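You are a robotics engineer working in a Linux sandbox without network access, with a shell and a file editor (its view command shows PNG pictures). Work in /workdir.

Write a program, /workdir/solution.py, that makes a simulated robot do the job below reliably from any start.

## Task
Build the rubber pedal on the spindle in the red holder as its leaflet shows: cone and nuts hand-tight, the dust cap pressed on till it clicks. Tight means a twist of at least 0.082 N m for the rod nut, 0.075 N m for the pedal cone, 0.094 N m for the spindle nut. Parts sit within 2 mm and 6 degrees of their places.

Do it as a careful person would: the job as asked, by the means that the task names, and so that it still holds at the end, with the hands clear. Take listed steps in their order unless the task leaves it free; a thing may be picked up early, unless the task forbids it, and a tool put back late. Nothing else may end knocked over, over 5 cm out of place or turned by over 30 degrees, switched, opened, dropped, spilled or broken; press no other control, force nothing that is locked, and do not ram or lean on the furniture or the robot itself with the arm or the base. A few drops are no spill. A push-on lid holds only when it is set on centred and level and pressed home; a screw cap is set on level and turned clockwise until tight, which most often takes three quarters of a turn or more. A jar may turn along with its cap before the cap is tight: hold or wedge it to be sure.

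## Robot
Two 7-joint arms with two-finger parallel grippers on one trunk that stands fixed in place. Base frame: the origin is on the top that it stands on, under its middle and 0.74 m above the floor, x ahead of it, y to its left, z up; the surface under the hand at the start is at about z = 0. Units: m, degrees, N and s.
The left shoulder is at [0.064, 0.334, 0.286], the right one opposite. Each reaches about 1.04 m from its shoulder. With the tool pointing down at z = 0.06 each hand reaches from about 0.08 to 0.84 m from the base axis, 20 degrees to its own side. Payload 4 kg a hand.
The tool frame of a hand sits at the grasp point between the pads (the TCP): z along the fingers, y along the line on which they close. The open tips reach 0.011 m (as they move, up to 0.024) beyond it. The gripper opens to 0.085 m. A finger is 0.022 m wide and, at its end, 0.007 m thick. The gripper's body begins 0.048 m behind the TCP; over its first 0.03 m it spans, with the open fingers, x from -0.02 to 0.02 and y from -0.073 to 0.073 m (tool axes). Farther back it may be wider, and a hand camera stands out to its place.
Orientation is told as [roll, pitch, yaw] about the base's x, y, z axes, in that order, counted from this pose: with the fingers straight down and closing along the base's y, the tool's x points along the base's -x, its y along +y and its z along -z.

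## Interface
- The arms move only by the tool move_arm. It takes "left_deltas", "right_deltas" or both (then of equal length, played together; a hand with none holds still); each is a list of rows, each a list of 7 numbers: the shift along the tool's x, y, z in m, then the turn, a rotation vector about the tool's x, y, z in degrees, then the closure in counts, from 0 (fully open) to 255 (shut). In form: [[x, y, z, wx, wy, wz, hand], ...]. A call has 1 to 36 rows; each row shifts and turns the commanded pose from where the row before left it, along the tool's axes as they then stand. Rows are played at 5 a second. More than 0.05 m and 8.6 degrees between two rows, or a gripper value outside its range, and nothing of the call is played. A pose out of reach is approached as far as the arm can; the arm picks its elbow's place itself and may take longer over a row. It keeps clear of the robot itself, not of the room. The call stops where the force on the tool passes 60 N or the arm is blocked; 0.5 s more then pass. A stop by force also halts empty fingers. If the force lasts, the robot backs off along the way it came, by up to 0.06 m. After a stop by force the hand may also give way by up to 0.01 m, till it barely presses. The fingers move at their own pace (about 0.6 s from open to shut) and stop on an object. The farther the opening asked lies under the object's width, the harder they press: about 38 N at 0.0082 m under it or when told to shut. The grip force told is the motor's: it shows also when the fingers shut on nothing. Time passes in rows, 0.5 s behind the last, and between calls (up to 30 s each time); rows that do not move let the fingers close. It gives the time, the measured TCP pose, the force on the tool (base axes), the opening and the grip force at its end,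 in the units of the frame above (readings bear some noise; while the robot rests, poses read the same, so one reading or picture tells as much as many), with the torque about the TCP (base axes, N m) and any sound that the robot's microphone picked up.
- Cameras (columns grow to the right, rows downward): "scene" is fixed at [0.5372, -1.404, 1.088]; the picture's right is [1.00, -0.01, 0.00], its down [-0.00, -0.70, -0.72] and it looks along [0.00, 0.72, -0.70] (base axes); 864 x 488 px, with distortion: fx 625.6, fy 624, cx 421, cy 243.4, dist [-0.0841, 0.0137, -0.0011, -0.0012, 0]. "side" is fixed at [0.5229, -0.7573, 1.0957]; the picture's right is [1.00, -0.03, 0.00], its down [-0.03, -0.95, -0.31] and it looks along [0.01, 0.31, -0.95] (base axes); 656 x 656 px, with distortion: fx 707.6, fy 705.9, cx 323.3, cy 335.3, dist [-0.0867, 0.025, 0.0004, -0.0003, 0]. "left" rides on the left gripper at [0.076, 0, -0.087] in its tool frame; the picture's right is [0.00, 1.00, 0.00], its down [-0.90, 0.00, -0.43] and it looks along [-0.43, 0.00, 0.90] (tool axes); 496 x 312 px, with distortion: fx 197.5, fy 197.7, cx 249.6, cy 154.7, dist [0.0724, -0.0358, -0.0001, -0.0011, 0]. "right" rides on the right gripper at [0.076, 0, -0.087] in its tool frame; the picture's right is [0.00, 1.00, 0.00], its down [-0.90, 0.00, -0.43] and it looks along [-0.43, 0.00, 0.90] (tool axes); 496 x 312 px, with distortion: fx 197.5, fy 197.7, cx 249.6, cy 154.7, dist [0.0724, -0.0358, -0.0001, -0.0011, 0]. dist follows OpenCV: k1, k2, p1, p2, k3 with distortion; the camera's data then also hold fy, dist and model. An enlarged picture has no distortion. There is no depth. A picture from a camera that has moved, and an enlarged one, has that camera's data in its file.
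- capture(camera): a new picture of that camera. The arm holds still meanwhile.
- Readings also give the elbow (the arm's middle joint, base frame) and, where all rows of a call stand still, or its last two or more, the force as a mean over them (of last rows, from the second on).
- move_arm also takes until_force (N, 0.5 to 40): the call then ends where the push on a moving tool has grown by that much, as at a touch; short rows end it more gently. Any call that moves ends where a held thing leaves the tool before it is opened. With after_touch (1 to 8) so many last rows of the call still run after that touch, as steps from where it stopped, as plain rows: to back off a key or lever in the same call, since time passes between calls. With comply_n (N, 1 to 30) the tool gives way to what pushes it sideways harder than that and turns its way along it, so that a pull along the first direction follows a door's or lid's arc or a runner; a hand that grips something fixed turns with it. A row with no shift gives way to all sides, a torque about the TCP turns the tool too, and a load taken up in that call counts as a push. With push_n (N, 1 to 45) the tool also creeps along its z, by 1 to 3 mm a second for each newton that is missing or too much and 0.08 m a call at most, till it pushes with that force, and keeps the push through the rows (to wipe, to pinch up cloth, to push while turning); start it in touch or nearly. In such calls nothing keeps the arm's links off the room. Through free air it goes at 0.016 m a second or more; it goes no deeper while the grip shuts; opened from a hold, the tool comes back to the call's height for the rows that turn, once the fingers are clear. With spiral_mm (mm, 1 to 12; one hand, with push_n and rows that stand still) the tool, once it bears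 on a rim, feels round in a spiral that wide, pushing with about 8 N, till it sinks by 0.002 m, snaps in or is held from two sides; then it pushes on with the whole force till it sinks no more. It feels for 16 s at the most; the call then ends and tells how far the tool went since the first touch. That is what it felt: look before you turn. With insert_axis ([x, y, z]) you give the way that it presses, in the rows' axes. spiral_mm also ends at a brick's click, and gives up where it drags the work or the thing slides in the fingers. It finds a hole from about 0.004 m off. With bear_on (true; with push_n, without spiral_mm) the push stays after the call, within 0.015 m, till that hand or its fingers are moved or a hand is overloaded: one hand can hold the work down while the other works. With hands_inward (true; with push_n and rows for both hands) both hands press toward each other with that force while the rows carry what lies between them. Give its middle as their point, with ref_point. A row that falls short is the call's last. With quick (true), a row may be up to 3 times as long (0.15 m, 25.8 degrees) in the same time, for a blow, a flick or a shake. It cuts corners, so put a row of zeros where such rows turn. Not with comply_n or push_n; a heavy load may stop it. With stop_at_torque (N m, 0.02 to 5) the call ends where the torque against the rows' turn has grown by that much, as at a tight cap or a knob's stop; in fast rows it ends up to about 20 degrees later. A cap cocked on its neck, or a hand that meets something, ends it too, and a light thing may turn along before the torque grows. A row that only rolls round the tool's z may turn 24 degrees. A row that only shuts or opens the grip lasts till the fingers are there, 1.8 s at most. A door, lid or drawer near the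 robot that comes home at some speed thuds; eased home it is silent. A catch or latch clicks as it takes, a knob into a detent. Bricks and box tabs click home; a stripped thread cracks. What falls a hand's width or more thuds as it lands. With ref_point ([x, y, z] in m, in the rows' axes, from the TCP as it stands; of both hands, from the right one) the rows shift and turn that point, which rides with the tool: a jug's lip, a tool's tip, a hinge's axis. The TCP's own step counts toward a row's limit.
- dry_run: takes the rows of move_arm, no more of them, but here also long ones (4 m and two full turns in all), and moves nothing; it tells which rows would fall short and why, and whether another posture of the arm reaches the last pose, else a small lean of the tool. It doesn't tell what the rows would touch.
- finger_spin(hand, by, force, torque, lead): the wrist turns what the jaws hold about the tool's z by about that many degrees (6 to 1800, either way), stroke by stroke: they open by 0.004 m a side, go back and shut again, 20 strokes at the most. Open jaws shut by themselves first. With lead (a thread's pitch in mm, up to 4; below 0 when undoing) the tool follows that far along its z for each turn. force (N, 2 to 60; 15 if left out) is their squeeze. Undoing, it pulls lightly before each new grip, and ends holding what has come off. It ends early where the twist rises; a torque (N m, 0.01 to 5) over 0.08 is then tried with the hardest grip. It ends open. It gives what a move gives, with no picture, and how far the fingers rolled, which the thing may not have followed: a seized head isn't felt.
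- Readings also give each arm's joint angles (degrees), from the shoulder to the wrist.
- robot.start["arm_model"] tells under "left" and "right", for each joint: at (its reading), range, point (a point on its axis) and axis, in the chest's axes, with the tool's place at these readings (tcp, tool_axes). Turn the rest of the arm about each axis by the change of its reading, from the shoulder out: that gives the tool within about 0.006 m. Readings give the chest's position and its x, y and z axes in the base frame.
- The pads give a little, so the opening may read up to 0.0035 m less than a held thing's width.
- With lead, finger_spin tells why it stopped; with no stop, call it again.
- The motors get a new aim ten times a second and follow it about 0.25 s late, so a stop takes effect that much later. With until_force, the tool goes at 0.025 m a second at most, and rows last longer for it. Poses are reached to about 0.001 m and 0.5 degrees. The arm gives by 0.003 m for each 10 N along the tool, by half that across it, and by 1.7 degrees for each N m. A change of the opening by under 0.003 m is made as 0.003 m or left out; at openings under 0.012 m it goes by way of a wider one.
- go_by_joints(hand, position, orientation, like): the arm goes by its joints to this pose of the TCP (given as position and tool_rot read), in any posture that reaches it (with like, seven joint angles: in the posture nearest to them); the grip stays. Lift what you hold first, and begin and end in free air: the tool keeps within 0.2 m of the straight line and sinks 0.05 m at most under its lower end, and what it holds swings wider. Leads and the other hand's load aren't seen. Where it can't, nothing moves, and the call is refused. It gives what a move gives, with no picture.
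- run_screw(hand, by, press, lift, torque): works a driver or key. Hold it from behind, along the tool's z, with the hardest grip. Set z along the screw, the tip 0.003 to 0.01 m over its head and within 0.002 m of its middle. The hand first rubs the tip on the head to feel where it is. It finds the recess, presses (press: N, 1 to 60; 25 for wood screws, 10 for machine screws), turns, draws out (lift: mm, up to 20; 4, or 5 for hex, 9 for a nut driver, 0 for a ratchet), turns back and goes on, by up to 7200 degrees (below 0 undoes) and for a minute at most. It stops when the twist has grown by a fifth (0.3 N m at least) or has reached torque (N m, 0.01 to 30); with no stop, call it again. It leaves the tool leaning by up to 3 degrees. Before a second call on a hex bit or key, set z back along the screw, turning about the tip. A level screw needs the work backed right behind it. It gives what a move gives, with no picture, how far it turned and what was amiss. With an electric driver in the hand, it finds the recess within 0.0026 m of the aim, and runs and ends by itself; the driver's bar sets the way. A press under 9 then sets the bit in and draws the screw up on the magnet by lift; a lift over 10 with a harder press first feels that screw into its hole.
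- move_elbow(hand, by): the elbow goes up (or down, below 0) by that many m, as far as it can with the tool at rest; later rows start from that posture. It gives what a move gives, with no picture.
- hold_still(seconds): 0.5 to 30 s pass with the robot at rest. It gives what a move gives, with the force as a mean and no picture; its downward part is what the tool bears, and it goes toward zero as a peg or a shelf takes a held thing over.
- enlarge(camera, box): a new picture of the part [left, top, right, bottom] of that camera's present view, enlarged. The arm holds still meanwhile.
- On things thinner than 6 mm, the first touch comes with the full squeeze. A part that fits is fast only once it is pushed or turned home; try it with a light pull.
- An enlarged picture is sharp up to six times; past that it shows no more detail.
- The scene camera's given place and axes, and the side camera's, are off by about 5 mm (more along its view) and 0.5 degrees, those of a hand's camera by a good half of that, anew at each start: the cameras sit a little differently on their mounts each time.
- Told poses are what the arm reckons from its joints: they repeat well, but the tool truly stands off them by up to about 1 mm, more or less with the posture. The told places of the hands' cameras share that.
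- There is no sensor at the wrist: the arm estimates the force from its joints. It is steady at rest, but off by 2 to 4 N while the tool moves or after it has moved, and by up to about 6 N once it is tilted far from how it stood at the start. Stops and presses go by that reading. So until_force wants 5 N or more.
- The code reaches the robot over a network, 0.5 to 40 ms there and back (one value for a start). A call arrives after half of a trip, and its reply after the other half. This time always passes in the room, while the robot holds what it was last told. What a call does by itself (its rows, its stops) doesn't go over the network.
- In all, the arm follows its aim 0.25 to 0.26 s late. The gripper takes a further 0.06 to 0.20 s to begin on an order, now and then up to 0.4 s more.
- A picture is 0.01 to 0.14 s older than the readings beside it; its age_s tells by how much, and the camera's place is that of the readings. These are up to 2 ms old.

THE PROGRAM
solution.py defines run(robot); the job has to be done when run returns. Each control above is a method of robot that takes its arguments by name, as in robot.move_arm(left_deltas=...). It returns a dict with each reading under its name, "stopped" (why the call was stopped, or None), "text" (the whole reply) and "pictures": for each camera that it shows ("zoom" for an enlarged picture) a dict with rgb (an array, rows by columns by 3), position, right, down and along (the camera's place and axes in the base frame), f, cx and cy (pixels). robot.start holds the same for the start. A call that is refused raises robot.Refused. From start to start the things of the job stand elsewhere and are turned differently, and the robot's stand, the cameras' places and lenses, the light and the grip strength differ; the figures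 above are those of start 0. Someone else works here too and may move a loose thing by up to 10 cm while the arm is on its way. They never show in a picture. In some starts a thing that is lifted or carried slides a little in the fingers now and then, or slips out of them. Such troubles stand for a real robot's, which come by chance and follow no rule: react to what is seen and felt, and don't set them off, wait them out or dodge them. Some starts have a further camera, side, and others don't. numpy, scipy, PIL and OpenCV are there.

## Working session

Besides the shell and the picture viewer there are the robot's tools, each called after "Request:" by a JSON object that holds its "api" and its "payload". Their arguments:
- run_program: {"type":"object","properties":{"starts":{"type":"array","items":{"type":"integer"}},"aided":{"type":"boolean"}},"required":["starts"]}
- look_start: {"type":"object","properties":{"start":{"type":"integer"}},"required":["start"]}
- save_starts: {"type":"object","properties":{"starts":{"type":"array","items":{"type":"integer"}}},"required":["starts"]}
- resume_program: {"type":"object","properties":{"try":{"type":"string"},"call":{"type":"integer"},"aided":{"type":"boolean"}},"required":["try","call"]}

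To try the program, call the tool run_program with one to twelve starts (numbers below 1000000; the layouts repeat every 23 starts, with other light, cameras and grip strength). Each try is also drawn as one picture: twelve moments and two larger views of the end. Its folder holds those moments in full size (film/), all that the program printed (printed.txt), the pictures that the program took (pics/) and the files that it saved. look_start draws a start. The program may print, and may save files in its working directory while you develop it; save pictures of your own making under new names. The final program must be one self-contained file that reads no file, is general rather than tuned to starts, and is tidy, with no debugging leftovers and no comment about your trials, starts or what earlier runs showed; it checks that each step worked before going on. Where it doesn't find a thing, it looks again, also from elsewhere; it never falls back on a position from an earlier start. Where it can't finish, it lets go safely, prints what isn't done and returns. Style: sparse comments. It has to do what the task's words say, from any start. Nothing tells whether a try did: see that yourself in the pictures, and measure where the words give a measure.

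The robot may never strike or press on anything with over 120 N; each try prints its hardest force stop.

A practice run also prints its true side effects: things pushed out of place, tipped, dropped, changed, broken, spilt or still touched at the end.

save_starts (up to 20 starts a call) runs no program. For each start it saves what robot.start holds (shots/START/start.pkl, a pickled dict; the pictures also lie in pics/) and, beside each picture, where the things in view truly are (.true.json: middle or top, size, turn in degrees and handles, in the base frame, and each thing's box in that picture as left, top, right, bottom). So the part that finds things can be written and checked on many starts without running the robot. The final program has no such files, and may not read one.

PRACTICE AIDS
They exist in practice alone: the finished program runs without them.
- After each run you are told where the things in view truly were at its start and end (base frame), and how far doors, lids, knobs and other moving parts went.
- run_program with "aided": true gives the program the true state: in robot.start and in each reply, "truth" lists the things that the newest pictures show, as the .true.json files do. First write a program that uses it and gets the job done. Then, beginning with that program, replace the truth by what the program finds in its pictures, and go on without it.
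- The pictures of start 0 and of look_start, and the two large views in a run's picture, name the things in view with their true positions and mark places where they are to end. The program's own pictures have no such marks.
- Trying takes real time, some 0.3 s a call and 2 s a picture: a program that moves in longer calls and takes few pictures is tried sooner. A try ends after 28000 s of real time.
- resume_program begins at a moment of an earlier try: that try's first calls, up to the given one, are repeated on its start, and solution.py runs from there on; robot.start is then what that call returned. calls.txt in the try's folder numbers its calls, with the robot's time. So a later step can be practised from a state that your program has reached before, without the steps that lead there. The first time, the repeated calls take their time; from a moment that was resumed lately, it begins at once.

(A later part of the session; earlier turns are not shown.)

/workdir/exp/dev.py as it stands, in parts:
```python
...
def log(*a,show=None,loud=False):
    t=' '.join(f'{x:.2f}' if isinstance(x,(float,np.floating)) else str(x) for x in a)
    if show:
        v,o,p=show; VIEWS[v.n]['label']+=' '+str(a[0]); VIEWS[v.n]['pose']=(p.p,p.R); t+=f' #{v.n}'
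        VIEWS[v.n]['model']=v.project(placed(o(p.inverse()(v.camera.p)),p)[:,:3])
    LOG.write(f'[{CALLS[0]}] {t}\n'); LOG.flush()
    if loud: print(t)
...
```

Request:
{"api": "run_program", "payload": {"starts": [1,2,3,4,5,6,7,8,9,10,11,12], "aided": true}}

```text
start 1: the program ran to its end; ended at 1612 s after 712 calls; force stops 0; side effects: none; picture: runs/026_start1/film.png
truly, at the start (base frame, m): dust seal middle [0.433, -0.249, 0.021], turned -61.0 degrees; pedal ball race middle [0.453, -0.285, 0.021], turned -61.0 degrees; inner plate middle [0.554, -0.396, 0.043], turned -134.0 degrees; pedal barrel middle [0.52, -0.225, 0.033], turned 160.0 degrees; tread block middle [0.476, -0.123, 0.033], turned -42.0 degrees; tread block middle [0.525, -0.008, 0.033], turned -139.0 degrees; pedal reflector middle [0.784, -0.333, 0.031], turned -35.0 degrees; pedal reflector middle [0.825, -0.361, 0.031], turned -35.0 degrees; outer plate middle [0.921, -0.482, 0.014], turned -54.0 degrees; race cup middle [0.669, -0.439, 0.005], turned 24.0 degrees; pedal ball race middle [0.473, -0.322, 0.021], turned -61.0 degrees; brass washer middle [0.493, -0.359, 0.02], turned -61.0 degrees; rod nut middle [0.733, -0.394, 0.004], turned -49.0 degrees; rod nut middle [0.592, -0.214, 0.004], turned -95.0 degrees; pedal cone middle [0.656, -0.193, 0.007], turned -68.0 degrees; spindle nut middle [0.709, -0.67, 0.004], turned -121.0 degrees
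truly, at the end (base frame, m): dust seal middle [0.658, -0.318, 0.032], turned -50.0 degrees; pedal ball race middle [0.657, -0.318, 0.036], turned 36.0 degrees; inner plate middle [0.658, -0.318, 0.077], turned -46.0 degrees; pedal barrel middle [0.658, -0.318, 0.074], turned 143.0 degrees; tread block middle [0.678, -0.339, 0.074], turned -46.0 degrees; tread block middle [0.638, -0.297, 0.074], turned 134.0 degrees; pedal reflector middle [0.811, -0.295, 0.002], turned -109.0 degrees; pedal reflector middle [0.633, -0.292, 0.081], turned -46.0 degrees; outer plate middle [0.658, -0.318, 0.108], turned -46.0 degrees; race cup middle [0.658, -0.318, 0.112], turned 39.0 degrees; pedal ball race middle [0.658, -0.318, 0.114], turned -63.0 degrees; brass washer middle [0.658, -0.319, 0.129], turned -64.0 degrees; rod nut middle [0.638, -0.297, 0.114], turned -44.0 degrees; rod nut middle [0.678, -0.339, 0.114], turned -163.0 degrees; pedal cone middle [0.658, -0.318, 0.121], turned -82.0 degrees; spindle nut middle [0.658, -0.318, 0.133], turned -116.0 degrees
TROUBLE 5 a move was stopped: stopped in row 13 (right hand): the held thing left the tool; the commanded pose is now th
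INSPECT FAILED reflector
ALL DONE

start 2: the program ran to its end; ended at 81 s after 81 calls; force stops 0; side effects: none; picture: runs/026_start2/film.png
truly, at the start (base frame, m): dust seal middle [0.411, -0.263, 0.021], turned -50.0 degrees; pedal ball race middle [0.438, -0.295, 0.021], turned -50.0 degrees; inner plate middle [0.712, -0.455, 0.043], turned 42.0 degrees; pedal barrel middle [0.59, -0.508, 0.033], turned -18.0 degrees; tread block middle [0.533, -0.418, 0.033], turned 98.0 degrees; tread block middle [0.604, -0.115, 0.033], turned 137.0 degrees; pedal reflector middle [0.77, -0.33, 0.031], turned -72.0 degrees; pedal reflector middle [0.785, -0.377, 0.031], turned -72.0 degrees; outer plate middle [0.918, -0.447, 0.014], turned -59.0 degrees; race cup middle [1.012, -0.367, 0.005], turned 37.0 degrees; pedal ball race middle [0.465, -0.327, 0.021], turned -50.0 degrees; brass washer middle [0.492, -0.36, 0.02], turned -50.0 degrees; rod nut middle [0.629, -0.411, 0.004], turned 131.0 degrees; rod nut middle [0.759, -0.531, 0.004], turned 128.0 degrees; pedal cone middle [0.55, -0.179, 0.007], turned 74.0 degrees; spindle nut middle [0.606, -0.549, 0.004], turned -180.0 degrees
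truly, at the end (base frame, m): dust seal middle [0.411, -0.263, 0.021], turned -50.0 degrees; pedal ball race middle [0.438, -0.295, 0.021], turned -50.0 degrees; inner plate middle [0.712, -0.455, 0.043], turned 42.0 degrees; pedal barrel middle [0.59, -0.508, 0.033], turned -18.0 degrees; tread block middle [0.533, -0.418, 0.033], turned 98.0 degrees; tread block middle [0.604, -0.115, 0.033], turned 137.0 degrees; pedal reflector middle [0.77, -0.33, 0.031], turned -72.0 degrees; pedal reflector middle [0.785, -0.377, 0.031], turned -72.0 degrees; outer plate middle [0.918, -0.447, 0.014], turned -59.0 degrees; race cup middle [1.012, -0.367, 0.005], turned 37.0 degrees; pedal ball race middle [0.465, -0.327, 0.021], turned -50.0 degrees; brass washer middle [0.492, -0.36, 0.02], turned -50.0 degrees; rod nut middle [0.629, -0.411, 0.004], turned 131.0 degrees; rod nut middle [0.759, -0.531, 0.004], turned 128.0 degrees; pedal cone middle [0.55, -0.179, 0.007], turned 74.0 degrees; spindle nut middle [0.606, -0.549, 0.004], turned -180.0 degrees
CRASH Refused('488.96098253195896 is not a number from 0 to 488')

start 3: the program ran to its end; ended at 1570 s after 692 calls; force stops 0; side effects: none; picture: runs/026_start3/film.png
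truly, at the start (base frame, m): dust seal middle [0.362, -0.256, 0.021], turned -45.0 degrees; pedal ball race middle [0.392, -0.286, 0.021], turned -45.0 degrees; inner plate middle [0.58, -0.245, 0.043], turned -150.0 degrees; pedal barrel middle [0.725, -0.394, 0.033], turned 149.0 degrees; tread block middle [0.575, -0.353, 0.033], turned -53.0 degrees; tread block middle [0.373, -0.174, 0.033], turned 59.0 degrees; pedal reflector middle [0.782, -0.331, 0.031], turned -45.0 degrees; pedal reflector middle [0.817, -0.367, 0.031], turned -45.0 degrees; outer plate middle [0.906, -0.485, 0.014], turned -39.0 degrees; race cup middle [0.524, -0.457, 0.005], turned -112.0 degrees; pedal ball race middle [0.421, -0.315, 0.021], turned -45.0 degrees; brass washer middle [0.451, -0.345, 0.02], turned -45.0 degrees; rod nut middle [0.482, -0.177, 0.004], turned 124.0 degrees; rod nut middle [0.609, -0.136, 0.004], turned 168.0 degrees; pedal cone middle [0.633, -0.538, 0.007], turned -125.0 degrees; spindle nut middle [0.655, -0.205, 0.004], turned 11.0 degrees
truly, at the end (base frame, m): dust seal middle [0.658, -0.318, 0.032], turned -19.0 degrees; pedal ball race middle [0.658, -0.318, 0.036], turned 9.0 degrees; inner plate middle [0.658, -0.318, 0.077], turned -45.0 degrees; pedal barrel middle [0.658, -0.318, 0.074], turned 152.0 degrees; tread block middle [0.637, -0.298, 0.074], turned 134.0 degrees; tread block middle [0.679, -0.339, 0.074], turned -46.0 degrees; pedal reflector middle [0.684, -0.344, 0.081], turned -46.0 degrees; pedal reflector middle [0.632, -0.293, 0.081], turned -46.0 degrees; outer plate middle [0.658, -0.319, 0.108], turned -45.0 degrees; race cup middle [0.658, -0.319, 0.112], turned -142.0 degrees; pedal ball race middle [0.657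, -0.318, 0.114], turned -51.0 degrees; brass washer middle [0.658, -0.318, 0.129], turned -47.0 degrees; rod nut middle [0.678, -0.339, 0.114], turned 37.0 degrees; rod nut middle [0.637, -0.298, 0.114], turned 26.0 degrees; pedal cone middle [0.658, -0.318, 0.121], turned -110.0 degrees; spindle nut middle [0.658, -0.318, 0.133], turned -56.0 degrees
TROUBLE 16 the dust cap has been moved
ALL DONE

start 4: the program ran to its end; ended at 793 s after 440 calls; force stops 0; side effects: none; picture: runs/026_start4/film.png
truly, at the start (base frame, m): dust seal middle [0.358, -0.239, 0.021], turned -40.0 degrees; pedal ball race middle [0.39, -0.266, 0.021], turned -40.0 degrees; inner plate middle [0.524, -0.125, 0.043], turned 109.0 degrees; pedal barrel middle [0.599, -0.241, 0.033], turned 49.0 degrees; tread block middle [0.503, -0.274, 0.033], turned -18.0 degrees; tread block middle [0.568, -0.344, 0.033], turned 163.0 degrees; pedal reflector middle [0.72, -0.266, 0.031], turned -49.0 degrees; pedal reflector middle [0.753, -0.304, 0.031], turned -49.0 degrees; outer plate middle [0.842, -0.567, 0.014], turned -10.0 degrees; race cup middle [0.692, -0.563, 0.005], turned -165.0 degrees; pedal ball race middle [0.422, -0.293, 0.021], turned -40.0 degrees; brass washer middle [0.454, -0.32, 0.02], turned -40.0 degrees; rod nut middle [0.515, -0.226, 0.004], turned 110.0 degrees; rod nut middle [0.998, -0.404, 0.004], turned -169.0 degrees; pedal cone middle [0.815, -0.365, 0.007], turned -169.0 degrees; spindle nut middle [0.551, -0.474, 0.004], turned -132.0 degrees
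truly, at the end (base frame, m): dust seal middle [0.657, -0.318, 0.032], turned -14.0 degrees; pedal ball race middle [0.657, -0.318, 0.036], turned 16.0 degrees; inner plate middle [0.658, -0.318, 0.077], turned 135.0 degrees; pedal barrel middle [0.658, -0.318, 0.074], turned 45.0 degrees; tread block middle [0.679, -0.338, 0.074], turned -46.0 degrees; tread block middle [0.637, -0.298, 0.074], turned 134.0 degrees; pedal reflector middle [0.684, -0.343, 0.081], turned -46.0 degrees; pedal reflector middle [0.632, -0.293, 0.081], turned -46.0 degrees; outer plate middle [0.658, -0.318, 0.109], turned -45.0 degrees; race cup middle [0.692, -0.563, 0.005], turned -165.0 degrees; pedal ball race middle [0.422, -0.293, 0.021], turned -40.0 degrees; brass washer middle [0.454, -0.32, 0.02], turned -40.0 degrees; rod nut middle [0.679, -0.339, 0.114], turned 16.0 degrees; rod nut middle [0.998, -0.404, 0.004], turned -169.0 degrees; pedal cone middle [0.815, -0.365, 0.007], turned -169.0 degrees; spindle nut middle [0.551, -0.474, 0.004], turned -132.0 degrees
TROUBLE 10 the rod nut cannot be reached
TROUBLE 10 the rod nut cannot be reached
TROUBLE 10 the rod nut cannot be reached

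start 5: the program ran to its end; ended at 265 s after 264 calls; force stops 0; side effects: none; picture: runs/026_start5/film.png
truly, at the start (base frame, m): dust seal middle [0.39, -0.269, 0.021], turned -44.0 degrees; pedal ball race middle [0.421, -0.298, 0.021], turned -44.0 degrees; inner plate middle [0.544, -0.083, 0.043], turned 68.0 degrees; pedal barrel middle [0.555, -0.433, 0.033], turned -150.0 degrees; tread block middle [0.514, -0.298, 0.033], turned -46.0 degrees; tread block middle [0.57, 0.046, 0.033], turned -160.0 degrees; pedal reflector middle [0.771, -0.397, 0.031], turned -43.0 degrees; pedal reflector middle [0.807, -0.431, 0.031], turned -43.0 degrees; outer plate middle [0.858, -0.505, 0.014], turned -49.0 degrees; race cup middle [0.745, -0.34, 0.005], turned -64.0 degrees; pedal ball race middle [0.451, -0.327, 0.021], turned -44.0 degrees; brass washer middle [0.481, -0.357, 0.02], turned -44.0 degrees; rod nut middle [0.686, -0.217, 0.004], turned -97.0 degrees; rod nut middle [0.626, -0.551, 0.004], turned 135.0 degrees; pedal cone middle [0.612, -0.219, 0.007], turned -6.0 degrees; spindle nut middle [0.684, -0.522, 0.004], turned -77.0 degrees
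truly, at the end (base frame, m): dust seal middle [0.657, -0.318, 0.032], turned -14.0 degrees; pedal ball race middle [0.658, -0.318, 0.036], turned 15.0 degrees; inner plate middle [0.545, -0.084, 0.043], turned 68.0 degrees; pedal barrel middle [0.555, -0.433, 0.033], turned -150.0 degrees; tread block middle [0.514, -0.298, 0.033], turned -46.0 degrees; tread block middle [0.57, 0.046, 0.033], turned -160.0 degrees; pedal reflector middle [0.771, -0.397, 0.031], turned -43.0 degrees; pedal reflector middle [0.807, -0.431, 0.031], turned -43.0 degrees; outer plate middle [0.858, -0.505, 0.014], turned -49.0 degrees; race cup middle [0.745, -0.34, 0.005], turned -64.0 degrees; pedal ball race middle [0.451, -0.327, 0.021], turned -44.0 degrees; brass washer middle [0.481, -0.357, 0.02], turned -44.0 degrees; rod nut middle [0.686, -0.217, 0.004], turned -97.0 degrees; rod nut middle [0.626, -0.551, 0.004], turned 135.0 degrees; pedal cone middle [0.612, -0.219, 0.007], turned -6.0 degrees; spindle nut middle [0.684, -0.522, 0.004], turned -77.0 degrees
TROUBLE 2 a move was stopped: stopped in row 4 (right hand): the held thing left the tool; the commanded pose is now the
TROUBLE 2 a place cannot be looked at
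CRASH ValueError('min() iterable argument is empty')

start 6: the program ran to its end; ended at 1725 s after 767 calls; force stops 0; side effects: none; picture: runs/026_start6/film.png
truly, at the start (base frame, m): dust seal middle [0.385, -0.257, 0.021], turned -22.0 degrees; pedal ball race middle [0.424, -0.272, 0.021], turned -22.0 degrees; inner plate middle [0.649, -0.29, 0.043], turned -5.0 degrees; pedal barrel middle [0.632, -0.213, 0.033], turned 135.0 degrees; tread block middle [0.567, -0.21, 0.033], turned -137.0 degrees; tread block middle [0.613, -0.461, 0.033], turned 45.0 degrees; pedal reflector middle [0.768, -0.45, 0.031], turned -40.0 degrees; pedal reflector middle [0.807, -0.482, 0.031], turned -40.0 degrees; outer plate middle [0.903, -0.532, 0.014], turned -46.0 degrees; race cup middle [0.819, -0.6, 0.005], turned -12.0 degrees; pedal ball race middle [0.463, -0.288, 0.021], turned -22.0 degrees; brass washer middle [0.501, -0.304, 0.02], turned -22.0 degrees; rod nut middle [0.412, -0.437, 0.004], turned -142.0 degrees; rod nut middle [0.735, -0.345, 0.004], turned 33.0 degrees; pedal cone middle [0.721, -0.505, 0.007], turned -132.0 degrees; spindle nut middle [0.571, -0.423, 0.004], turned -136.0 degrees
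truly, at the end (base frame, m): dust seal middle [0.658, -0.389, 0.032], turned -177.0 degrees; pedal ball race middle [0.658, -0.389, 0.036], turned 47.0 degrees; inner plate middle [0.658, -0.389, 0.077], turned -44.0 degrees; pedal barrel middle [0.658, -0.389, 0.074], turned 103.0 degrees; tread block middle [0.679, -0.409, 0.074], turned -45.0 degrees; tread block middle [0.636, -0.368, 0.074], turned 135.0 degrees; pedal reflector middle [0.685, -0.414, 0.081], turned -45.0 degrees; pedal reflector middle [0.631, -0.362, 0.081], turned -45.0 degrees; outer plate middle [0.658, -0.388, 0.108], turned -44.0 degrees; race cup middle [0.658, -0.389, 0.112], turned -41.0 degrees; pedal ball race middle [0.658, -0.389, 0.114], turned -21.0 degrees; brass washer middle [0.658, -0.389, 0.129], turned -26.0 degrees; rod nut middle [0.678, -0.409, 0.114], turned 131.0 degrees; rod nut middle [0.637, -0.369, 0.114], turned -20.0 degrees; pedal cone middle [0.658, -0.389, 0.121], turned -117.0 degrees; spindle nut middle [0.658, -0.389, 0.133], turned 124.0 degrees
INSPECT FAILED ball race
TROUBLE 2 a move was stopped: stopped in row 4 (right hand): the held thing left the tool; the commanded pose is now the
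TROUBLE 5 a move was stopped: stopped in row 17 (right hand): the held thing left the tool; the commanded pose is now th
ALL DONE

start 7: the program ran to its end; ended at 1215 s after 611 calls; force stops 0; side effects: none; picture: runs/026_start7/film.png
truly, at the start (base frame, m): dust seal middle [0.352, -0.278, 0.021], turned -49.0 degrees; pedal ball race middle [0.38, -0.31, 0.021], turned -49.0 degrees; inner plate middle [0.498, -0.422, 0.043], turned -161.0 degrees; pedal barrel middle [0.483, -0.203, 0.033], turned -26.0 degrees; tread block middle [0.521, -0.117, 0.033], turned 94.0 degrees; tread block middle [0.731, -0.227, 0.033], turned -138.0 degrees; pedal reflector middle [0.746, -0.458, 0.031], turned -10.0 degrees; pedal reflector middle [0.796, -0.467, 0.031], turned -10.0 degrees; outer plate middle [0.951, -0.418, 0.014], turned -54.0 degrees; race cup middle [0.923, -0.514, 0.005], turned -97.0 degrees; pedal ball race middle [0.407, -0.342, 0.021], turned -49.0 degrees; brass washer middle [0.435, -0.374, 0.02], turned -49.0 degrees; rod nut middle [0.788, -0.283, 0.004], turned 113.0 degrees; rod nut middle [0.571, -0.497, 0.004], turned 163.0 degrees; pedal cone middle [0.661, -0.22, 0.007], turned -94.0 degrees; spindle nut middle [0.63, -0.521, 0.004], turned -55.0 degrees
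truly, at the end (base frame, m): dust seal middle [0.657, -0.318, 0.032], turned 160.0 degrees; pedal ball race middle [0.658, -0.318, 0.036], turned 171.0 degrees; inner plate middle [0.656, -0.32, 0.089], turned -8.0 degrees; pedal barrel middle [0.658, -0.318, 0.086], turned 3.0 degrees; tread block middle [0.686, -0.324, 0.087], turned -9.0 degrees; tread block middle [0.627, -0.316, 0.085], turned 170.0 degrees; pedal reflector middle [0.692, -0.326, 0.094], turned -9.0 degrees; pedal reflector middle [0.619, -0.316, 0.092], turned -9.0 degrees; outer plate middle [0.655, -0.321, 0.12], turned -8.0 degrees; race cup middle [0.923, -0.514, 0.005], turned -97.0 degrees; pedal ball race middle [0.407, -0.342, 0.021], turned -49.0 degrees; brass washer middle [0.435, -0.374, 0.02], turned -49.0 degrees; rod nut middle [0.626, -0.318, 0.125], turned 73.0 degrees; rod nut middle [0.684, -0.326, 0.126], turned -163.0 degrees; pedal cone middle [0.661, -0.22, 0.007], turned -94.0 degrees; spindle nut middle [0.63, -0.521, 0.004], turned -55.0 degrees
INSPECT FAILED reflector
TROUBLE 10 the rod nut does not come tight
TROUBLE 10 a move was stopped: stopped in row 8 (right hand): the held thing left the tool; the commanded pose is now the
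TROUBLE 10 the rod nut was not found again

start 8: the program ran to its end; ended at 1708 s after 674 calls; force stops 0; side effects: none; picture: runs/026_start8/film.png
truly, at the start (base frame, m): dust seal middle [0.48, -0.28, 0.021], turned -79.0 degrees; pedal ball race middle [0.488, -0.321, 0.021], turned -79.0 degrees; inner plate middle [0.702, -0.321, 0.043], turned 106.0 degrees; pedal barrel middle [0.463, -0.203, 0.033], turned 85.0 degrees; tread block middle [0.568, -0.071, 0.033], turned -179.0 degrees; tread block middle [0.295, -0.329, 0.033], turned 98.0 degrees; pedal reflector middle [0.783, -0.402, 0.031], turned -66.0 degrees; pedal reflector middle [0.804, -0.447, 0.031], turned -66.0 degrees; outer plate middle [0.886, -0.508, 0.014], turned -18.0 degrees; race cup middle [0.65, -0.525, 0.005], turned -27.0 degrees; pedal ball race middle [0.496, -0.362, 0.021], turned -79.0 degrees; brass washer middle [0.504, -0.404, 0.02], turned -79.0 degrees; rod nut middle [0.564, -0.576, 0.004], turned -114.0 degrees; rod nut middle [0.948, -0.593, 0.004], turned -63.0 degrees; pedal cone middle [0.67, -0.685, 0.007], turned 36.0 degrees; spindle nut middle [0.721, -0.549, 0.004], turned 23.0 degrees
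truly, at the end (base frame, m): dust seal middle [0.657, -0.389, 0.032], turned -67.0 degrees; pedal ball race middle [0.657, -0.389, 0.036], turned -8.0 degrees; inner plate middle [0.658, -0.389, 0.077], turned 134.0 degrees; pedal barrel middle [0.657, -0.389, 0.074], turned 54.0 degrees; tread block middle [0.638, -0.368, 0.075], turned 134.0 degrees; tread block middle [0.679, -0.41, 0.074], turned -47.0 degrees; pedal reflector middle [0.684, -0.415, 0.081], turned -47.0 degrees; pedal reflector middle [0.634, -0.363, 0.082], turned -46.0 degrees; outer plate middle [0.658, -0.389, 0.109], turned -46.0 degrees; race cup middle [0.658, -0.389, 0.113], turned -104.0 degrees; pedal ball race middle [0.658, -0.389, 0.115], turned 25.0 degrees; brass washer middle [0.658, -0.389, 0.129], turned -65.0 degrees; rod nut middle [0.679, -0.41, 0.114], turned -138.0 degrees; rod nut middle [0.639, -0.368, 0.114], turned -148.0 degrees; pedal cone middle [0.658, -0.389, 0.121], turned -164.0 degrees; spindle nut middle [0.658, -0.389, 0.133], turned 2.0 degrees
INSPECT FAILED rod nut
INSPECT FAILED race cup
INSPECT FAILED ball race
ALL DONE

start 9: the program ran to its end; ended at 827 s after 506 calls; force stops 0; side effects: pedal nut1 is still touched; picture: runs/026_start9/film.png
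truly, at the start (base frame, m): dust seal middle [0.336, -0.25, 0.021], turned -46.0 degrees; pedal ball race middle [0.365, -0.28, 0.021], turned -46.0 degrees; inner plate middle [0.554, -0.339, 0.043], turned -36.0 degrees; pedal barrel middle [0.509, -0.172, 0.033], turned -10.0 degrees; tread block middle [0.501, -0.1, 0.033], turned 154.0 degrees; tread block middle [0.497, -0.258, 0.033], turned 119.0 degrees; pedal reflector middle [0.754, -0.372, 0.031], turned -68.0 degrees; pedal reflector middle [0.773, -0.419, 0.031], turned -68.0 degrees; outer plate middle [0.889, -0.46, 0.014], turned -45.0 degrees; race cup middle [0.64, -0.446, 0.005], turned 68.0 degrees; pedal ball race middle [0.394, -0.31, 0.021], turned -46.0 degrees; brass washer middle [0.423, -0.34, 0.02], turned -46.0 degrees; rod nut middle [0.579, -0.105, 0.004], turned -173.0 degrees; rod nut middle [0.968, -0.435, 0.004], turned 128.0 degrees; pedal cone middle [0.702, -0.481, 0.007], turned -130.0 degrees; spindle nut middle [0.766, -0.653, 0.004], turned 26.0 degrees
truly, at the end (base frame, m): dust seal middle [0.658, -0.319, 0.032], turned 148.0 degrees; pedal ball race middle [0.658, -0.319, 0.036], turned 163.0 degrees; inner plate middle [0.657, -0.318, 0.077], turned -46.0 degrees; pedal barrel middle [0.658, -0.318, 0.074], turned -42.0 degrees; tread block middle [0.637, -0.296, 0.074], turned 134.0 degrees; tread block middle [0.678, -0.34, 0.074], turned -47.0 degrees; pedal reflector middle [0.683, -0.344, 0.081], turned -47.0 degrees; pedal reflector middle [0.641, -0.293, 0.122], turned 130.0 degrees; outer plate middle [0.658, -0.318, 0.118], turned -45.0 degrees; race cup middle [0.64, -0.446, 0.005], turned 68.0 degrees; pedal ball race middle [0.394, -0.31, 0.021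], turned -46.0 degrees; brass washer middle [0.423, -0.34, 0.02], turned -46.0 degrees; rod nut middle [0.677, -0.339, 0.118], turned 64.0 degrees; rod nut middle [0.636, -0.294, 0.165], turned 74.0 degrees; pedal cone middle [0.702, -0.481, 0.007], turned -130.0 degrees; spindle nut middle [0.766, -0.653, 0.004], turned 26.0 degrees
INSPECT FAILED reflector
INSPECT FAILED outer plate
INSPECT FAILED rod nut
TROUBLE 10 the rod nut does not go on
TROUBLE 10 the rod nut does not go on
TROUBLE 10 the rod nut does not go on

start 10: the program ran to its end; ended at 78 s after 80 calls; force stops 0; side effects: none; picture: runs/026_start10/film.png
truly, at the start (base frame, m): dust seal middle [0.449, -0.184, 0.021], turned -61.0 degrees; pedal ball race middle [0.47, -0.221, 0.021], turned -61.0 degrees; inner plate middle [0.632, -0.426, 0.043], turned -59.0 degrees; pedal barrel middle [0.508, -0.087, 0.033], turned -157.0 degrees; tread block middle [0.705, -0.219, 0.033], turned -10.0 degrees; tread block middle [0.545, -0.192, 0.033], turned 44.0 degrees; pedal reflector middle [0.739, -0.295, 0.031], turned -48.0 degrees; pedal reflector middle [0.773, -0.332, 0.031], turned -48.0 degrees; outer plate middle [0.904, -0.505, 0.014], turned -26.0 degrees; race cup middle [0.743, -0.552, 0.005], turned -88.0 degrees; pedal ball race middle [0.49, -0.257, 0.021], turned -61.0 degrees; brass washer middle [0.511, -0.294, 0.02], turned -61.0 degrees; rod nut middle [0.746, -0.381, 0.004], turned 159.0 degrees; rod nut middle [0.48, -0.425, 0.004], turned 105.0 degrees; pedal cone middle [0.957, -0.478, 0.007], turned 123.0 degrees; spindle nut middle [0.44, -0.299, 0.004], turned 91.0 degrees
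truly, at the end (base frame, m): dust seal middle [0.449, -0.184, 0.021], turned -61.0 degrees; pedal ball race middle [0.47, -0.221, 0.021], turned -61.0 degrees; inner plate middle [0.632, -0.426, 0.043], turned -59.0 degrees; pedal barrel middle [0.508, -0.087, 0.033], turned -157.0 degrees; tread block middle [0.705, -0.219, 0.033], turned -10.0 degrees; tread block middle [0.545, -0.192, 0.033], turned 44.0 degrees; pedal reflector middle [0.739, -0.295, 0.031], turned -48.0 degrees; pedal reflector middle [0.773, -0.332, 0.031], turned -48.0 degrees; outer plate middle [0.904, -0.505, 0.014], turned -26.0 degrees; race cup middle [0.743, -0.552, 0.005], turned -88.0 degrees; pedal ball race middle [0.49, -0.257, 0.021], turned -61.0 degrees; brass washer middle [0.511, -0.294, 0.02], turned -61.0 degrees; rod nut middle [0.746, -0.381, 0.004], turned 159.0 degrees; rod nut middle [0.48, -0.425, 0.004], turned 105.0 degrees; pedal cone middle [0.957, -0.478, 0.007], turned 123.0 degrees; spindle nut middle [0.44, -0.299, 0.004], turned 91.0 degrees
CRASH Refused('499.4180824491591 is not a number from 0 to 488')

start 11: the program ran to its end; ended at 1721 s after 690 calls; force stops 0; side effects: none; picture: runs/026_start11/film.png
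truly, at the start (base frame, m): dust seal middle [0.398, -0.333, 0.021], turned -45.0 degrees; pedal ball race middle [0.428, -0.362, 0.021], turned -45.0 degrees; inner plate middle [0.621, -0.192, 0.043], turned -115.0 degrees; pedal barrel middle [0.742, -0.408, 0.033], turned 104.0 degrees; tread block middle [0.688, -0.237, 0.033], turned 4.0 degrees; tread block middle [0.687, -0.442, 0.033], turned -14.0 degrees; pedal reflector middle [0.82, -0.327, 0.031], turned -77.0 degrees; pedal reflector middle [0.831, -0.376, 0.031], turned -77.0 degrees; outer plate middle [0.794, -0.545, 0.014], turned -22.0 degrees; race cup middle [0.76, -0.466, 0.005], turned 176.0 degrees; pedal ball race middle [0.457, -0.392, 0.021], turned -45.0 degrees; brass washer middle [0.487, -0.422, 0.02], turned -45.0 degrees; rod nut middle [0.747, -0.26, 0.004], turned -78.0 degrees; rod nut middle [0.647, -0.496, 0.004], turned 164.0 degrees; pedal cone middle [0.445, -0.263, 0.007], turned 122.0 degrees; spindle nut middle [0.538, -0.213, 0.004], turned -164.0 degrees
truly, at the end (base frame, m): dust seal middle [0.658, -0.318, 0.032], turned -15.0 degrees; pedal ball race middle [0.658, -0.318, 0.036], turned -136.0 degrees; inner plate middle [0.658, -0.318, 0.077], turned -46.0 degrees; pedal barrel middle [0.658, -0.318, 0.074], turned 103.0 degrees; tread block middle [0.678, -0.34, 0.074], turned -46.0 degrees; tread block middle [0.638, -0.297, 0.074], turned 134.0 degrees; pedal reflector middle [0.683, -0.346, 0.081], turned -46.0 degrees; pedal reflector middle [0.633, -0.292, 0.081], turned -46.0 degrees; outer plate middle [0.657, -0.318, 0.108], turned -46.0 degrees; race cup middle [0.658, -0.318, 0.112], turned 153.0 degrees; pedal ball race middle [0.658, -0.318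, 0.114], turned 127.0 degrees; brass washer middle [0.657, -0.318, 0.129], turned -30.0 degrees; rod nut middle [0.637, -0.297, 0.114], turned -136.0 degrees; rod nut middle [0.678, -0.339, 0.114], turned 74.0 degrees; pedal cone middle [0.658, -0.318, 0.121], turned -123.0 degrees; spindle nut middle [0.658, -0.318, 0.133], turned 173.0 degrees
ALL DONE

start 12: the program ran to its end; ended at 83 s after 81 calls; force stops 0; side effects: none; picture: runs/026_start12/film.png
truly, at the start (base frame, m): dust seal middle [0.435, -0.324, 0.021], turned -45.0 degrees; pedal ball race middle [0.465, -0.353, 0.021], turned -45.0 degrees; inner plate middle [0.547, -0.155, 0.043], turned -81.0 degrees; pedal barrel middle [0.395, -0.241, 0.033], turned -61.0 degrees; tread block middle [0.469, -0.208, 0.033], turned 76.0 degrees; tread block middle [0.687, -0.172, 0.033], turned 151.0 degrees; pedal reflector middle [0.812, -0.326, 0.031], turned -39.0 degrees; pedal reflector middle [0.851, -0.358, 0.031], turned -39.0 degrees; outer plate middle [0.72, -0.456, 0.014], turned -53.0 degrees; race cup middle [0.613, -0.423, 0.005], turned -171.0 degrees; pedal ball race middle [0.495, -0.383, 0.021], turned -45.0 degrees; brass washer middle [0.525, -0.412, 0.02], turned -45.0 degrees; rod nut middle [0.729, -0.542, 0.004], turned 15.0 degrees; rod nut middle [0.774, -0.396, 0.004], turned -12.0 degrees; pedal cone middle [0.59, -0.26, 0.007], turned -171.0 degrees; spindle nut middle [0.598, -0.466, 0.004], turned 48.0 degrees
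truly, at the end (base frame, m): dust seal middle [0.435, -0.324, 0.021], turned -45.0 degrees; pedal ball race middle [0.465, -0.353, 0.021], turned -45.0 degrees; inner plate middle [0.547, -0.155, 0.043], turned -81.0 degrees; pedal barrel middle [0.395, -0.241, 0.033], turned -61.0 degrees; tread block middle [0.469, -0.208, 0.033], turned 76.0 degrees; tread block middle [0.687, -0.172, 0.033], turned 151.0 degrees; pedal reflector middle [0.812, -0.326, 0.031], turned -39.0 degrees; pedal reflector middle [0.851, -0.358, 0.031], turned -39.0 degrees; outer plate middle [0.72, -0.456, 0.014], turned -53.0 degrees; race cup middle [0.613, -0.423, 0.005], turned -171.0 degrees; pedal ball race middle [0.495, -0.383, 0.021], turned -45.0 degrees; brass washer middle [0.525, -0.412, 0.02], turned -45.0 degrees; rod nut middle [0.729, -0.542, 0.004], turned 15.0 degrees; rod nut middle [0.774, -0.396, 0.004], turned -12.0 degrees; pedal cone middle [0.59, -0.26, 0.007], turned -171.0 degrees; spindle nut middle [0.598, -0.466, 0.004], turned 48.0 degrees
CRASH Refused('499.9506116927963 is not a number from 0 to 488')
```

```bash
cd /workdir; for r in runs/026_*; do echo $r $(stat -c %y $r/film | cut -c12-19) $(tail -1 $r/calls.txt); done
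```

```text
runs/026_start1 14:01:51 712 1611.6 s enlarge
runs/026_start10 13:12:46 79 47.9 s enlarge
runs/026_start11 14:05:14 690 1720.6 s enlarge
runs/026_start12 13:12:58 80 52.6 s enlarge
runs/026_start2 13:11:33 80 50.6 s enlarge
runs/026_start3 13:59:57 692 1569.8 s enlarge
runs/026_start4 13:40:09 440 792.7 s move_arm
runs/026_start5 13:17:04 264 265.2 s move_arm
runs/026_start6 14:03:53 767 1725.1 s enlarge
runs/026_start7 13:58:09 611 1214.7 s move_arm
runs/026_start8 14:07:10 674 1708.3 s enlarge
runs/026_start9 13:43:44 506 827.4 s move_arm
```

```bash
cd /workdir && for s in 1 5 6; do echo "#### $s"; grep -B9 -A7 "TROUBLE" runs/026_start$s/log.txt | grep -v "inspect2\|SAVED" | cut -c1-175; done
```

```text
#### 1
[251] at [-0.09  0.38  0.68]
[252] gap 24.20 34.00 [ 0.2 -0.9  1.4]
[253] held [1.36 0.42 0.  ] [ 0.04 -0.18 -0.03] 0.66 0.61 24.20 loose [-0.67 -0.1   0.91] 0.18 #67
[253] true [-1.82 -0.6   1.23] tilt 0 dyaw -0.5
[255] held [-0.44 -0.01  0.  ] [ 0.01 -0.05 -0.01] 0.68 0.57 24.20 loose [-0.67 -0.11  0.9 ] 0.28 #68
[255] true [-1.47 -0.22  1.23] tilt 0 dyaw -0.5
[255] seat [-44.61   0.13   0.24] 0
[256] HEARD thud
[256] STOPPED move_arm stopped in row 13 (right hand): the held thing left the tool; the commanded pose is now the measured one
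[256] TROUBLE 5 a move was stopped: stopped in row 13 (right hand): the held thing left the tool; the commanded pose is now th
[257]   WORLD tread block [ 558. -133.   33.] holder [-201.6   59.7   32.9] yaw 178.00 tilt 0
[262] sight tread block [ 558.27 -150.84   -0.  ] 88.49 0.20 0.26 #69
[277] found tread block [ 559.42 -132.52    0.09] 177.54 0.72
[279] sight tread block [ 559.37 -132.19    0.15] 177.89 0.89 0.91 #72
[279] grip tread block 4.46 [-2.11  0.   -0.  ] 24 room 25.00
[282] hover [-0.05  0.03  0.05] 0.72 #73
[282] both [ 559.37 -132.18    0.3 ] 178.07 0.79
#### 5
[154] both [544.49 -81.46   4.24] 68.02 0.95
[156] at [ 0.36 -0.21  0.95]
[157] gap 63.60 17.30 [-0.4 -1.2  0.4]
[158] held [ 0.12 -0.43 -0.  ] [-0.04 -0.04 -0.03] 0.88 0.96 63.60 loose [ 0.53  0.01 -0.04] 0.43 #43
[158] true [-0.39  1.2   0.54] tilt 0 dyaw -0.1
[160] held [0.21 0.03 0.  ] [-0.01 -0.05 -0.01] 0.88 0.96 63.60 loose [0.42 0.01 0.19] 0.42 #44
[160] true [-0.57  1.17  0.14] tilt 0 dyaw -0.1
[160] seat [45.2   0.39 -0.05] 0
[161] STOPPED move_arm stopped in row 4 (right hand): the held thing left the tool; the commanded pose is now the measured one
[161] TROUBLE 2 a move was stopped: stopped in row 4 (right hand): the held thing left the tool; the commanded pose is now the
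[167] sight inner plate [545.74 -82.79   0.  ] 5.87 0.28 0.99 #45
[232] found inner plate [ 846.15 -296.63    3.41] 134.23 0.34
[235] sight inner plate [ 846.91 -293.04    3.42] 135.07 0.38 0.79 #55
[250] found inner plate [ 714.66 -162.63    3.41] 133.31 0.33
[252] sight inner plate [ 722.69 -169.16    3.41] 135.04 0.27 0.87 #58
[260] TROUBLE 2 a place cannot be looked at
[264] CRASH Traceback (most recent call last):
  File "solution.py", line 1473, in run
    try: job.take_step(kind,place(),action); break
         ~~~~~~~~~~~~~^^^^^^^^^^^^^^^^^^^^^
  File "solution.py", line 1359, in take_step
    self.fetch(kind, place.seat)
    ~~~~~~~~~~^^^^^^^^^^^^^^^^^^
#### 6
[156] both [ 648.86 -290.73    2.78] -4.80 0.89
[157] at [ 0.29 -0.48 -0.81]
[158] gap 63.60 36.20 [-1.3 -1.8  0.7]
[159] held [ 0.19 -0.19 -0.  ] [-0.05 -0.03 -0.02] 0.89 0.95 63.60 loose [ 0.65  0.   -0.7 ] 0.31 #43
[159] true [ 0.58  0.63 -0.82] tilt 0 dyaw -0.2
[161] held [ 0.1  -0.05 -0.  ] [ 0.02 -0.04  0.  ] 0.89 0.95 63.60 loose [ 0.82 -0.03 -0.87] 0.38 #44
[161] true [ 1.02 -0.19 -1.72] tilt 0 dyaw -0.2
[161] seat [45.    0.17 -0.27] 0
[162] STOPPED move_arm stopped in row 4 (right hand): the held thing left the tool; the commanded pose is now the measured one
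[162] TROUBLE 2 a move was stopped: stopped in row 4 (right hand): the held thing left the tool; the commanded pose is now the
[163]   WORLD inner plate [ 668. -290.   44.] holder [-63.1  78.2  44.5] yaw -15.00 tilt 0
[168] sight inner plate [ 641.41 -285.61    0.  ] -6.21 0.16 0.91 #45
[183] found inner plate [ 668.01 -291.55    3.21] 165.15 0.87
[185] sight inner plate [ 668.12 -291.76    3.28] 165.12 0.95 0.98 #48
[185] grip inner plate 6.91 [75.12  0.   -0.  ] 64.00 room 25.00
[188] hover [-0.06  0.17  0.17] 0.96 #49
[188] both [ 668.07 -291.66    3.43] 165.16 0.94
--
[285] at [-0.16 -0.01  1.07]
[286] gap 24.10 38.70 [-1.1  0.   1. ]
[287] held [ 0.43 -0.09  0.  ] [ 0.01 -0.06 -0.03] 0.70 0.56 24.10 loose [-1.42  0.04  1.75] 0.81 #74
[287] true [-1.63  0.47 -0.68] tilt 0 dyaw 0.3
[289] held [-0.01  0.13  0.  ] [-0.02  0.05  0.03] 0.69 0.54 24.10 loose [-1.63  0.    2.01] 0.97 #75
[289] true [-1.7   0.47 -0.28] tilt 0 dyaw 0.3
[289] seat [-44.95  -0.19   0.21] 0
[290] HEARD thud
[290] STOPPED move_arm stopped in row 17 (right hand): the held thing left the tool; the commanded pose is now the measured one
[290] TROUBLE 5 a move was stopped: stopped in row 17 (right hand): the held thing left the tool; the commanded pose is now th
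[291]   WORLD tread block [ 593. -346.   33.] holder [-76.5 -14.4  33.5] yaw 115.00 tilt 0
[296] sight tread block [ 591.94 -333.72   -0.  ] -95.02 0.10 0.65 #76
[311] found tread block [ 593.03 -347.54   -0.49] 114.12 0.61
[313] sight tread block [ 592.87 -347.34   -0.47] 114.98 0.90 0.83 #79
[313] grip tread block 5.95 [-65.02   0.    -0.  ] 24 room 14.89
[316] hover [ 0.46 -0.2  -0.03] 0.69 #80
[316] both [ 592.75 -347.42   -1.11] 114.87 0.74
```

```bash
cd /workdir && echo "#### 3"; grep -B6 -A9 "TROUBLE" runs/026_start3/log.txt | grep -v "inspect2\|SAVED" | cut -c1-165;  echo "#### 1"; grep -B17 -A3 "INSPECT F" runs/026_start1/log.txt | grep -v "inspect2\|SAVED" | cut -c1-165; echo "#### 9"; grep -m1 -B17 -A3 "INSPECT F" runs/026_start9/log.txt | grep -v "inspect2\|SAVED" | cut -c1-165; echo "#### 7"; grep -A24 "STEP 2 " runs/026_start7/log.txt | grep -v "inspect2\|SAVED" | cut -c1-165
```

```text
#### 3
[634]   WORLD spindle nut [ 658. -318.  133.] holder [ -0.6  -0.3 132.5] yaw -56.00 tilt 0
[634] === STEP 16 dust cap 52.68
[636] sight dust cap [ 699.43 -463.47    0.54] 44.86 1.00 0.97 #153
[636] grip dust cap 0.31 [-15.14  -0.    -0.  ] 29.40 room 25.00
[639] hover [ 1.08 -0.72  0.  ] 0.00 #154
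[639] TROUBLE 16 the dust cap has been moved
[645] sight dust cap [ 698.43 -466.97    0.54] 44.86 0.00 0.09 #155
[660] found dust cap [ 738.28 -500.9     0.46] -11.45 0.89
[662] sight dust cap [ 738.13 -500.6     0.48] -11.45 1.00 0.99 #158
[662] grip dust cap 0.23 [-11.45   0.     0.  ] 29.40 room 25.00
[665] hover [-0.11  0.26 -0.01] 0.99 #159
[665] both [ 738.15 -500.47    0.69] -11.45 0.99
[667] at [-0.57 -0.06  0.48]
[668] gap 29.60 38.00 [0.5 0.7 1.8]
[669] held [ 0.81 -0.16 -0.  ] [-0.01 -0.04 -0.  ] 0.71 0.57 29.60 loose [-0.68 -0.02  0.65] 0.51 #160
#### 1
[313] at [-0.84 -0.69 -0.46]
[314] gap 14.80 28.40 [1.  0.5 1.7]
[315] held [-1.48  0.38  0.  ] [-0.05 -0.02  0.03] 0.62 0.38 14.80 loose [ 1.3   0.15 -1.7 ] 0.20 #82
[315] true [-0.15  0.55  0.31] tilt 1 dyaw 0.3
[317] held [-0.04  0.23  0.  ] [-0.1  -0.06  0.11] 0.87 0.67 14.80 loose [-0.34  0.03  0.47] 0.14 #83
[317] true [0.18 0.48 0.23] tilt 1 dyaw 0.4
[317] seat [-46.27   4.57   0.24] 15
[319] target [-0.33 -0.48  0.03] -0.42 0.69 #84
[321] held [ 0.23 -0.41  0.  ] [-0.06 -0.21 -0.01] 0.71 0.51 14.80 loose [ 1.15  0.13 -1.49] 0.49 #85
[321] true [0.5  0.62 0.56] tilt 1 dyaw 0.6
[326] settled [ 1.    0.33 -0.2 ]
[327] sink 105 -> [ 29.85 -28.19 107.51] [ 1.  -1.5  5.8] None
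[329] sink 99 -> [ 29.94 -26.88 101.42] [ 1.4 -1.6  8.4] None
[331] STOPPED move_arm stopped in row 6 (right hand): the force on the tool changed by as much as was asked; the commanded pose now lies on the row's line, as far al
[331] sink 71 -> [ 29.17 -26.01  98.61] [ 0.  -0.7  5. ] stopped in row 6 (right hand): the force on the tool changed by as much as was asked; the commanded pose now
[338] inspect reflector [-0.31  0.13 -1.43] 1.31 0.29 #86
[338] INSPECT FAILED reflector
[339]   WORLD pedal reflector [ 811. -295.    2.] holder [ 91.9 123.9   1.9] yaw -109.00 tilt 90
[339] === STEP 7 reflector 48.80
#### 9
[317] at [-0.35 -0.15  1.03]
[318] gap 15.00 24.50 [-1.4  0.8  0.3]
[319] held [0.05 0.07 0.  ] [0.02 0.01 0.16] 0.47 0.45 15.00 loose [-0.14 -0.    0.24] 0.49 #83
[319] true [-0.46  0.74  1.03] tilt 1 dyaw 0.2
[321] held [-0.61 -0.11 -0.  ] [0.05 0.21 0.02] 0.82 0.46 15.00 loose [ 1.02  0.14 -1.64] 0.18 #84
[321] true [-0.99  0.48  1.04] tilt 1 dyaw 0.2
[321] seat [-45.11   4.68  -0.08] 15
[323] target [0.44 0.8  0.03] -0.35 0.69 #85
[325] held [ 0.83 -0.    0.  ] [ 0.   -0.31 -0.02] 0.81 0.46 15.00 loose [-0.2  -0.03  0.77] 0.30 #86
[325] true [-0.69  0.49  0.73] tilt 1 dyaw -0.3
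[330] settled [0.63 0.13 0.71]
[331] sink 105 -> [-26.54  28.42 105.31] [-0.4  1.1  0.6] None
[333] sink 99 -> [-25.22  27.4  100.  ] [-0.8  1.1  2.9] None
[335] STOPPED move_arm stopped in row 5 (right hand): the force on the tool changed by as much as was asked; the commanded pose now lies on the row's line, as far al
[335] sink 71 -> [-24.74  28.28  98.81] [ 0.  -0.1  1. ] stopped in row 5 (right hand): the force on the tool changed by as much as was asked; the commanded pose now
[342] inspect reflector [-1.22 -1.81 -3.03] -0.24 0.25 #87
[342] INSPECT FAILED reflector
[343]   WORLD pedal reflector [ 637. -298.  122.] holder [-29.3  -0.7 122.4] yaw 105.00 tilt 101
[343] === STEP 8 outer plate 46.43
#### 7
[146] === STEP 2 inner plate 40.74
[148] sight inner plate [ 497.81 -422.3     2.93] 19.26 0.80 0.99 #41
[148] grip inner plate 5.87 [-70.74  -0.    -0.  ] 64.00 room 25.00
[151] hover [0.15 0.71 0.08] 0.74 #42
[151] both [ 498.11 -422.19    4.39] 18.97 0.95
[154] at [ 0.1   0.04 -0.61]
[155] gap 63.60 41.00 [-1.6  0.3  0. ]
[156] held [ 0.71 -0.44  0.  ] [-0.01 -0.02 -0.24] 0.81 0.95 63.60 loose [0.26 0.01 0.28] 0.34 #43
[156] true [-0.84 -0.2   0.68] tilt 0 dyaw -0.2
[158] held [ 0.07  0.16 -0.  ] [ 0.11 -0.03 -0.02] 0.83 0.93 63.60 loose [0.46 0.01 0.11] 0.43 #44
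[158] true [-0.8  -0.46  0.08] tilt 0 dyaw -0.2
[158] seat [45.04  0.06  0.1 ] 0
[160] target [-0.36 -0.27 -0.02] 0.00 0.82 #45
[162] held [-1.02  0.26  0.  ] [ 0.03 -0.02 -0.01] 0.88 0.95 63.60 loose [0.42 0.02 0.17] 0.42 #46
[162] true [ 0.44 -0.1  -0.31] tilt 1 dyaw -0.3
[167] settled [ 1.21 -0.15  0.6 ]
[168] sink 133.50 -> [  0.16  -0.62 132.6 ] [ 0.6 -0.2 -2. ] None
[169] sink 41.98 -> [ 0.76  0.19 42.7 ] [-0.4 -0.1 -1.1] None
[170] sink 35.98 -> [ 0.66 -0.21 38.9 ] [-0.9  0.5  2.2] None
[177] inspect inner plate [ 0.06  0.58 -0.41] -0.11 0.68 #47
[178]   WORLD inner plate [ 658. -318.   77.] holder [ 0.2  0.4 77.8] yaw -45.00 tilt 0
[178] === STEP 3 barrel 41.24
[180] sight barrel [ 482.56 -203.63   -0.8 ] 44.86 0.80 0.99 #49
```

```bash
cd /workdir && for s in 1 3 4 5 6 7 8 9 11; do echo "#### $s"; python3 - <<E
import re
step=''
for l in open('runs/026_start$s/log.txt'):
    if 'STEP' in l: step=l.split('STEP')[1].rsplit(' ',1)[0]
    if '] true [' in l:
        v=[float(x) for x in re.findall(r'-?\d+\.\d*',l.split('true')[1].split(']')[0])]; t=float(l.split('tilt')[1].split()[0]); y=float(l.split('dyaw')[1])
        if max(map(abs,v))>2.0 or t>1 or abs(y)>2: print(step,l.strip())
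    if 'WORLD' in l:
        v=[float(x) for x in re.findall(r'-?\d+\.\d*',l.split('holder')[1].split(']')[0])]
        if abs(v[0])>45 or abs(v[1])>5: print(step,l.strip())
E
done
```

```text
#### 1
 0 dust seal [91] true [-1.48  1.08  0.75] tilt 2 dyaw 0.1
 0 dust seal [93] true [-0.99  1.14  0.78] tilt 2 dyaw 0.1
 0 dust seal [97] true [-0.92  0.6   0.38] tilt 2 dyaw -0.1
 5 tread block [257]   WORLD tread block [ 558. -133.   33.] holder [-201.6   59.7   32.9] yaw 178.00 tilt 0
 6 reflector [339]   WORLD pedal reflector [ 811. -295.    2.] holder [ 91.9 123.9   1.9] yaw -109.00 tilt 90
 7 reflector [355] true [-1.03  1.19  2.68] tilt 1 dyaw 0.5
 8 outer plate [384] true [-1.92  0.99  2.41] tilt 0 dyaw 0.1
 8 outer plate [389] true [-1.22  1.15  2.34] tilt 0 dyaw 0.2
#### 3
 14 brass washer [575] true [-1.53 -0.32  0.24] tilt 2 dyaw 0.1
 14 brass washer [577] true [-0.74 -0.71 -0.46] tilt 2 dyaw 0.1
 14 brass washer [581] true [-0.27  0.19  0.24] tilt 2 dyaw 0.1
#### 4
 0 dust seal [92] true [ 1.16  0.23 -2.26] tilt 0 dyaw 0.2
 0 dust seal [94] true [ 0.48  0.05 -2.67] tilt 0 dyaw 0.1
 0 dust seal [98] true [ 1.14  0.06 -2.28] tilt 0 dyaw 0.0
 3 barrel [191] true [ 0.38 -0.97 12.85] tilt 1 dyaw -0.1
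 3 barrel [195] true [ 1.4  -0.89 12.66] tilt 1 dyaw -0.2
#### 5
#### 6
 1 ball race [127] true [ 1.29 -0.41 -2.92] tilt 2 dyaw -0.3
 1 ball race [129] true [ 0.79 -0.19 -2.51] tilt 2 dyaw -0.3
 1 ball race [134] true [ 2.76 -1.16 -2.97] tilt 1 dyaw -0.3
 2 inner plate [163]   WORLD inner plate [ 668. -290.   44.] holder [-63.1  78.2  44.5] yaw -15.00 tilt 0
 3 barrel [222] true [-1.3  -0.74 10.34] tilt 0 dyaw -0.3
 3 barrel [226] true [-3.96 -1.25 10.94] tilt 0 dyaw 0.0
 5 tread block [291]   WORLD tread block [ 593. -346.   33.] holder [-76.5 -14.4  33.5] yaw 115.00 tilt 0
 9 rod nut [454] true [ 1.19 -0.48 -3.04] tilt 1 dyaw 0.3
 12 ball race [585] true [ 1.02 -0.73 -2.09] tilt 0 dyaw -0.3
#### 7
 8 outer plate [350] true [-0.68  1.34  1.27] tilt 3 dyaw 2.9
 10 rod nut [482] true [-1.45 -0.76  0.48] tilt 4 dyaw 15.2
 10 rod nut [484] true [-1.69 -0.63  1.18] tilt 4 dyaw 15.0
 10 rod nut [486]   WORLD tread block [ 686. -324.   87.] holder [24.3 15.9 87.8] yaw -9.00 tilt 3
 10 rod nut [486]   WORLD tread block [ 627. -316.   85.] holder [-23.2 -20.   85.8] yaw 170.00 tilt 3
 10 rod nut [486]   WORLD pedal reflector [ 692. -326.   94.] holder [29.9 18.7 94.8] yaw -9.00 tilt 3
 10 rod nut [486]   WORLD pedal reflector [ 619. -316.   92.] holder [-28.9 -25.7  92.8] yaw -9.00 tilt 3
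 10 rod nut [486]   WORLD rod nut [ 626. -318.  125.] holder [-22.5 -22.1 125.8] yaw 73.00 tilt 3
 10 rod nut [486]   WORLD rod nut [ 684. -326.  126.] holder [ 24.3  13.1 126.8] yaw -163.00 tilt 3
#### 8
#### 9
 2 inner plate [157] true [-1.11 -0.25  2.44] tilt 0 dyaw -0.0
 6 reflector [287] true [ 1.09  0.9  -2.23] tilt 1 dyaw -0.2
 6 reflector [293] true [ 1.01  0.8  -2.23] tilt 1 dyaw 0.2
 9 rod nut [426]   WORLD pedal reflector [ 642. -294.  122.] holder [-28.6   5.6 122.4] yaw 131.00 tilt 104
 10 rod nut [460]   WORLD pedal reflector [ 639. -288.  121.] holder [-35.    7.8 121.4] yaw 129.00 tilt 100
 10 rod nut [466] true [ 0.38  0.61 -0.96] tilt 12 dyaw -1.2
 10 rod nut [489] true [ 0.52  1.08 -1.09] tilt 13 dyaw -1.0
 10 rod nut [504]   WORLD pedal reflector [ 639. -291.  121.] holder [-32.9   5.6 121.4] yaw 127.00 tilt 102
#### 11
 1 ball race [121] true [ 0.46 -0.02 -0.58] tilt 2 dyaw 0.2
 1 ball race [123] true [ 0.69 -0.17 -1.36] tilt 2 dyaw 0.1
 1 ball race [128] true [ 0.69  0.07 -1.53] tilt 2 dyaw 0.1
 12 ball race [513] true [ 0.77  0.33 -2.03] tilt 2 dyaw 0.0
 12 ball race [515] true [ 0.92  0.28 -1.23] tilt 2 dyaw 0.0
 12 ball race [519] true [ 0.52 -0.26 -2.22] tilt 2 dyaw 0.1
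 14 brass washer [594] true [-0.66 -0.23  0.4 ] tilt 2 dyaw -0.4
 14 brass washer [596] true [-0.41 -0.07  0.1 ] tilt 2 dyaw -0.4
 14 brass washer [600] true [-0.42  0.1   0.4 ] tilt 2 dyaw 0.2
```

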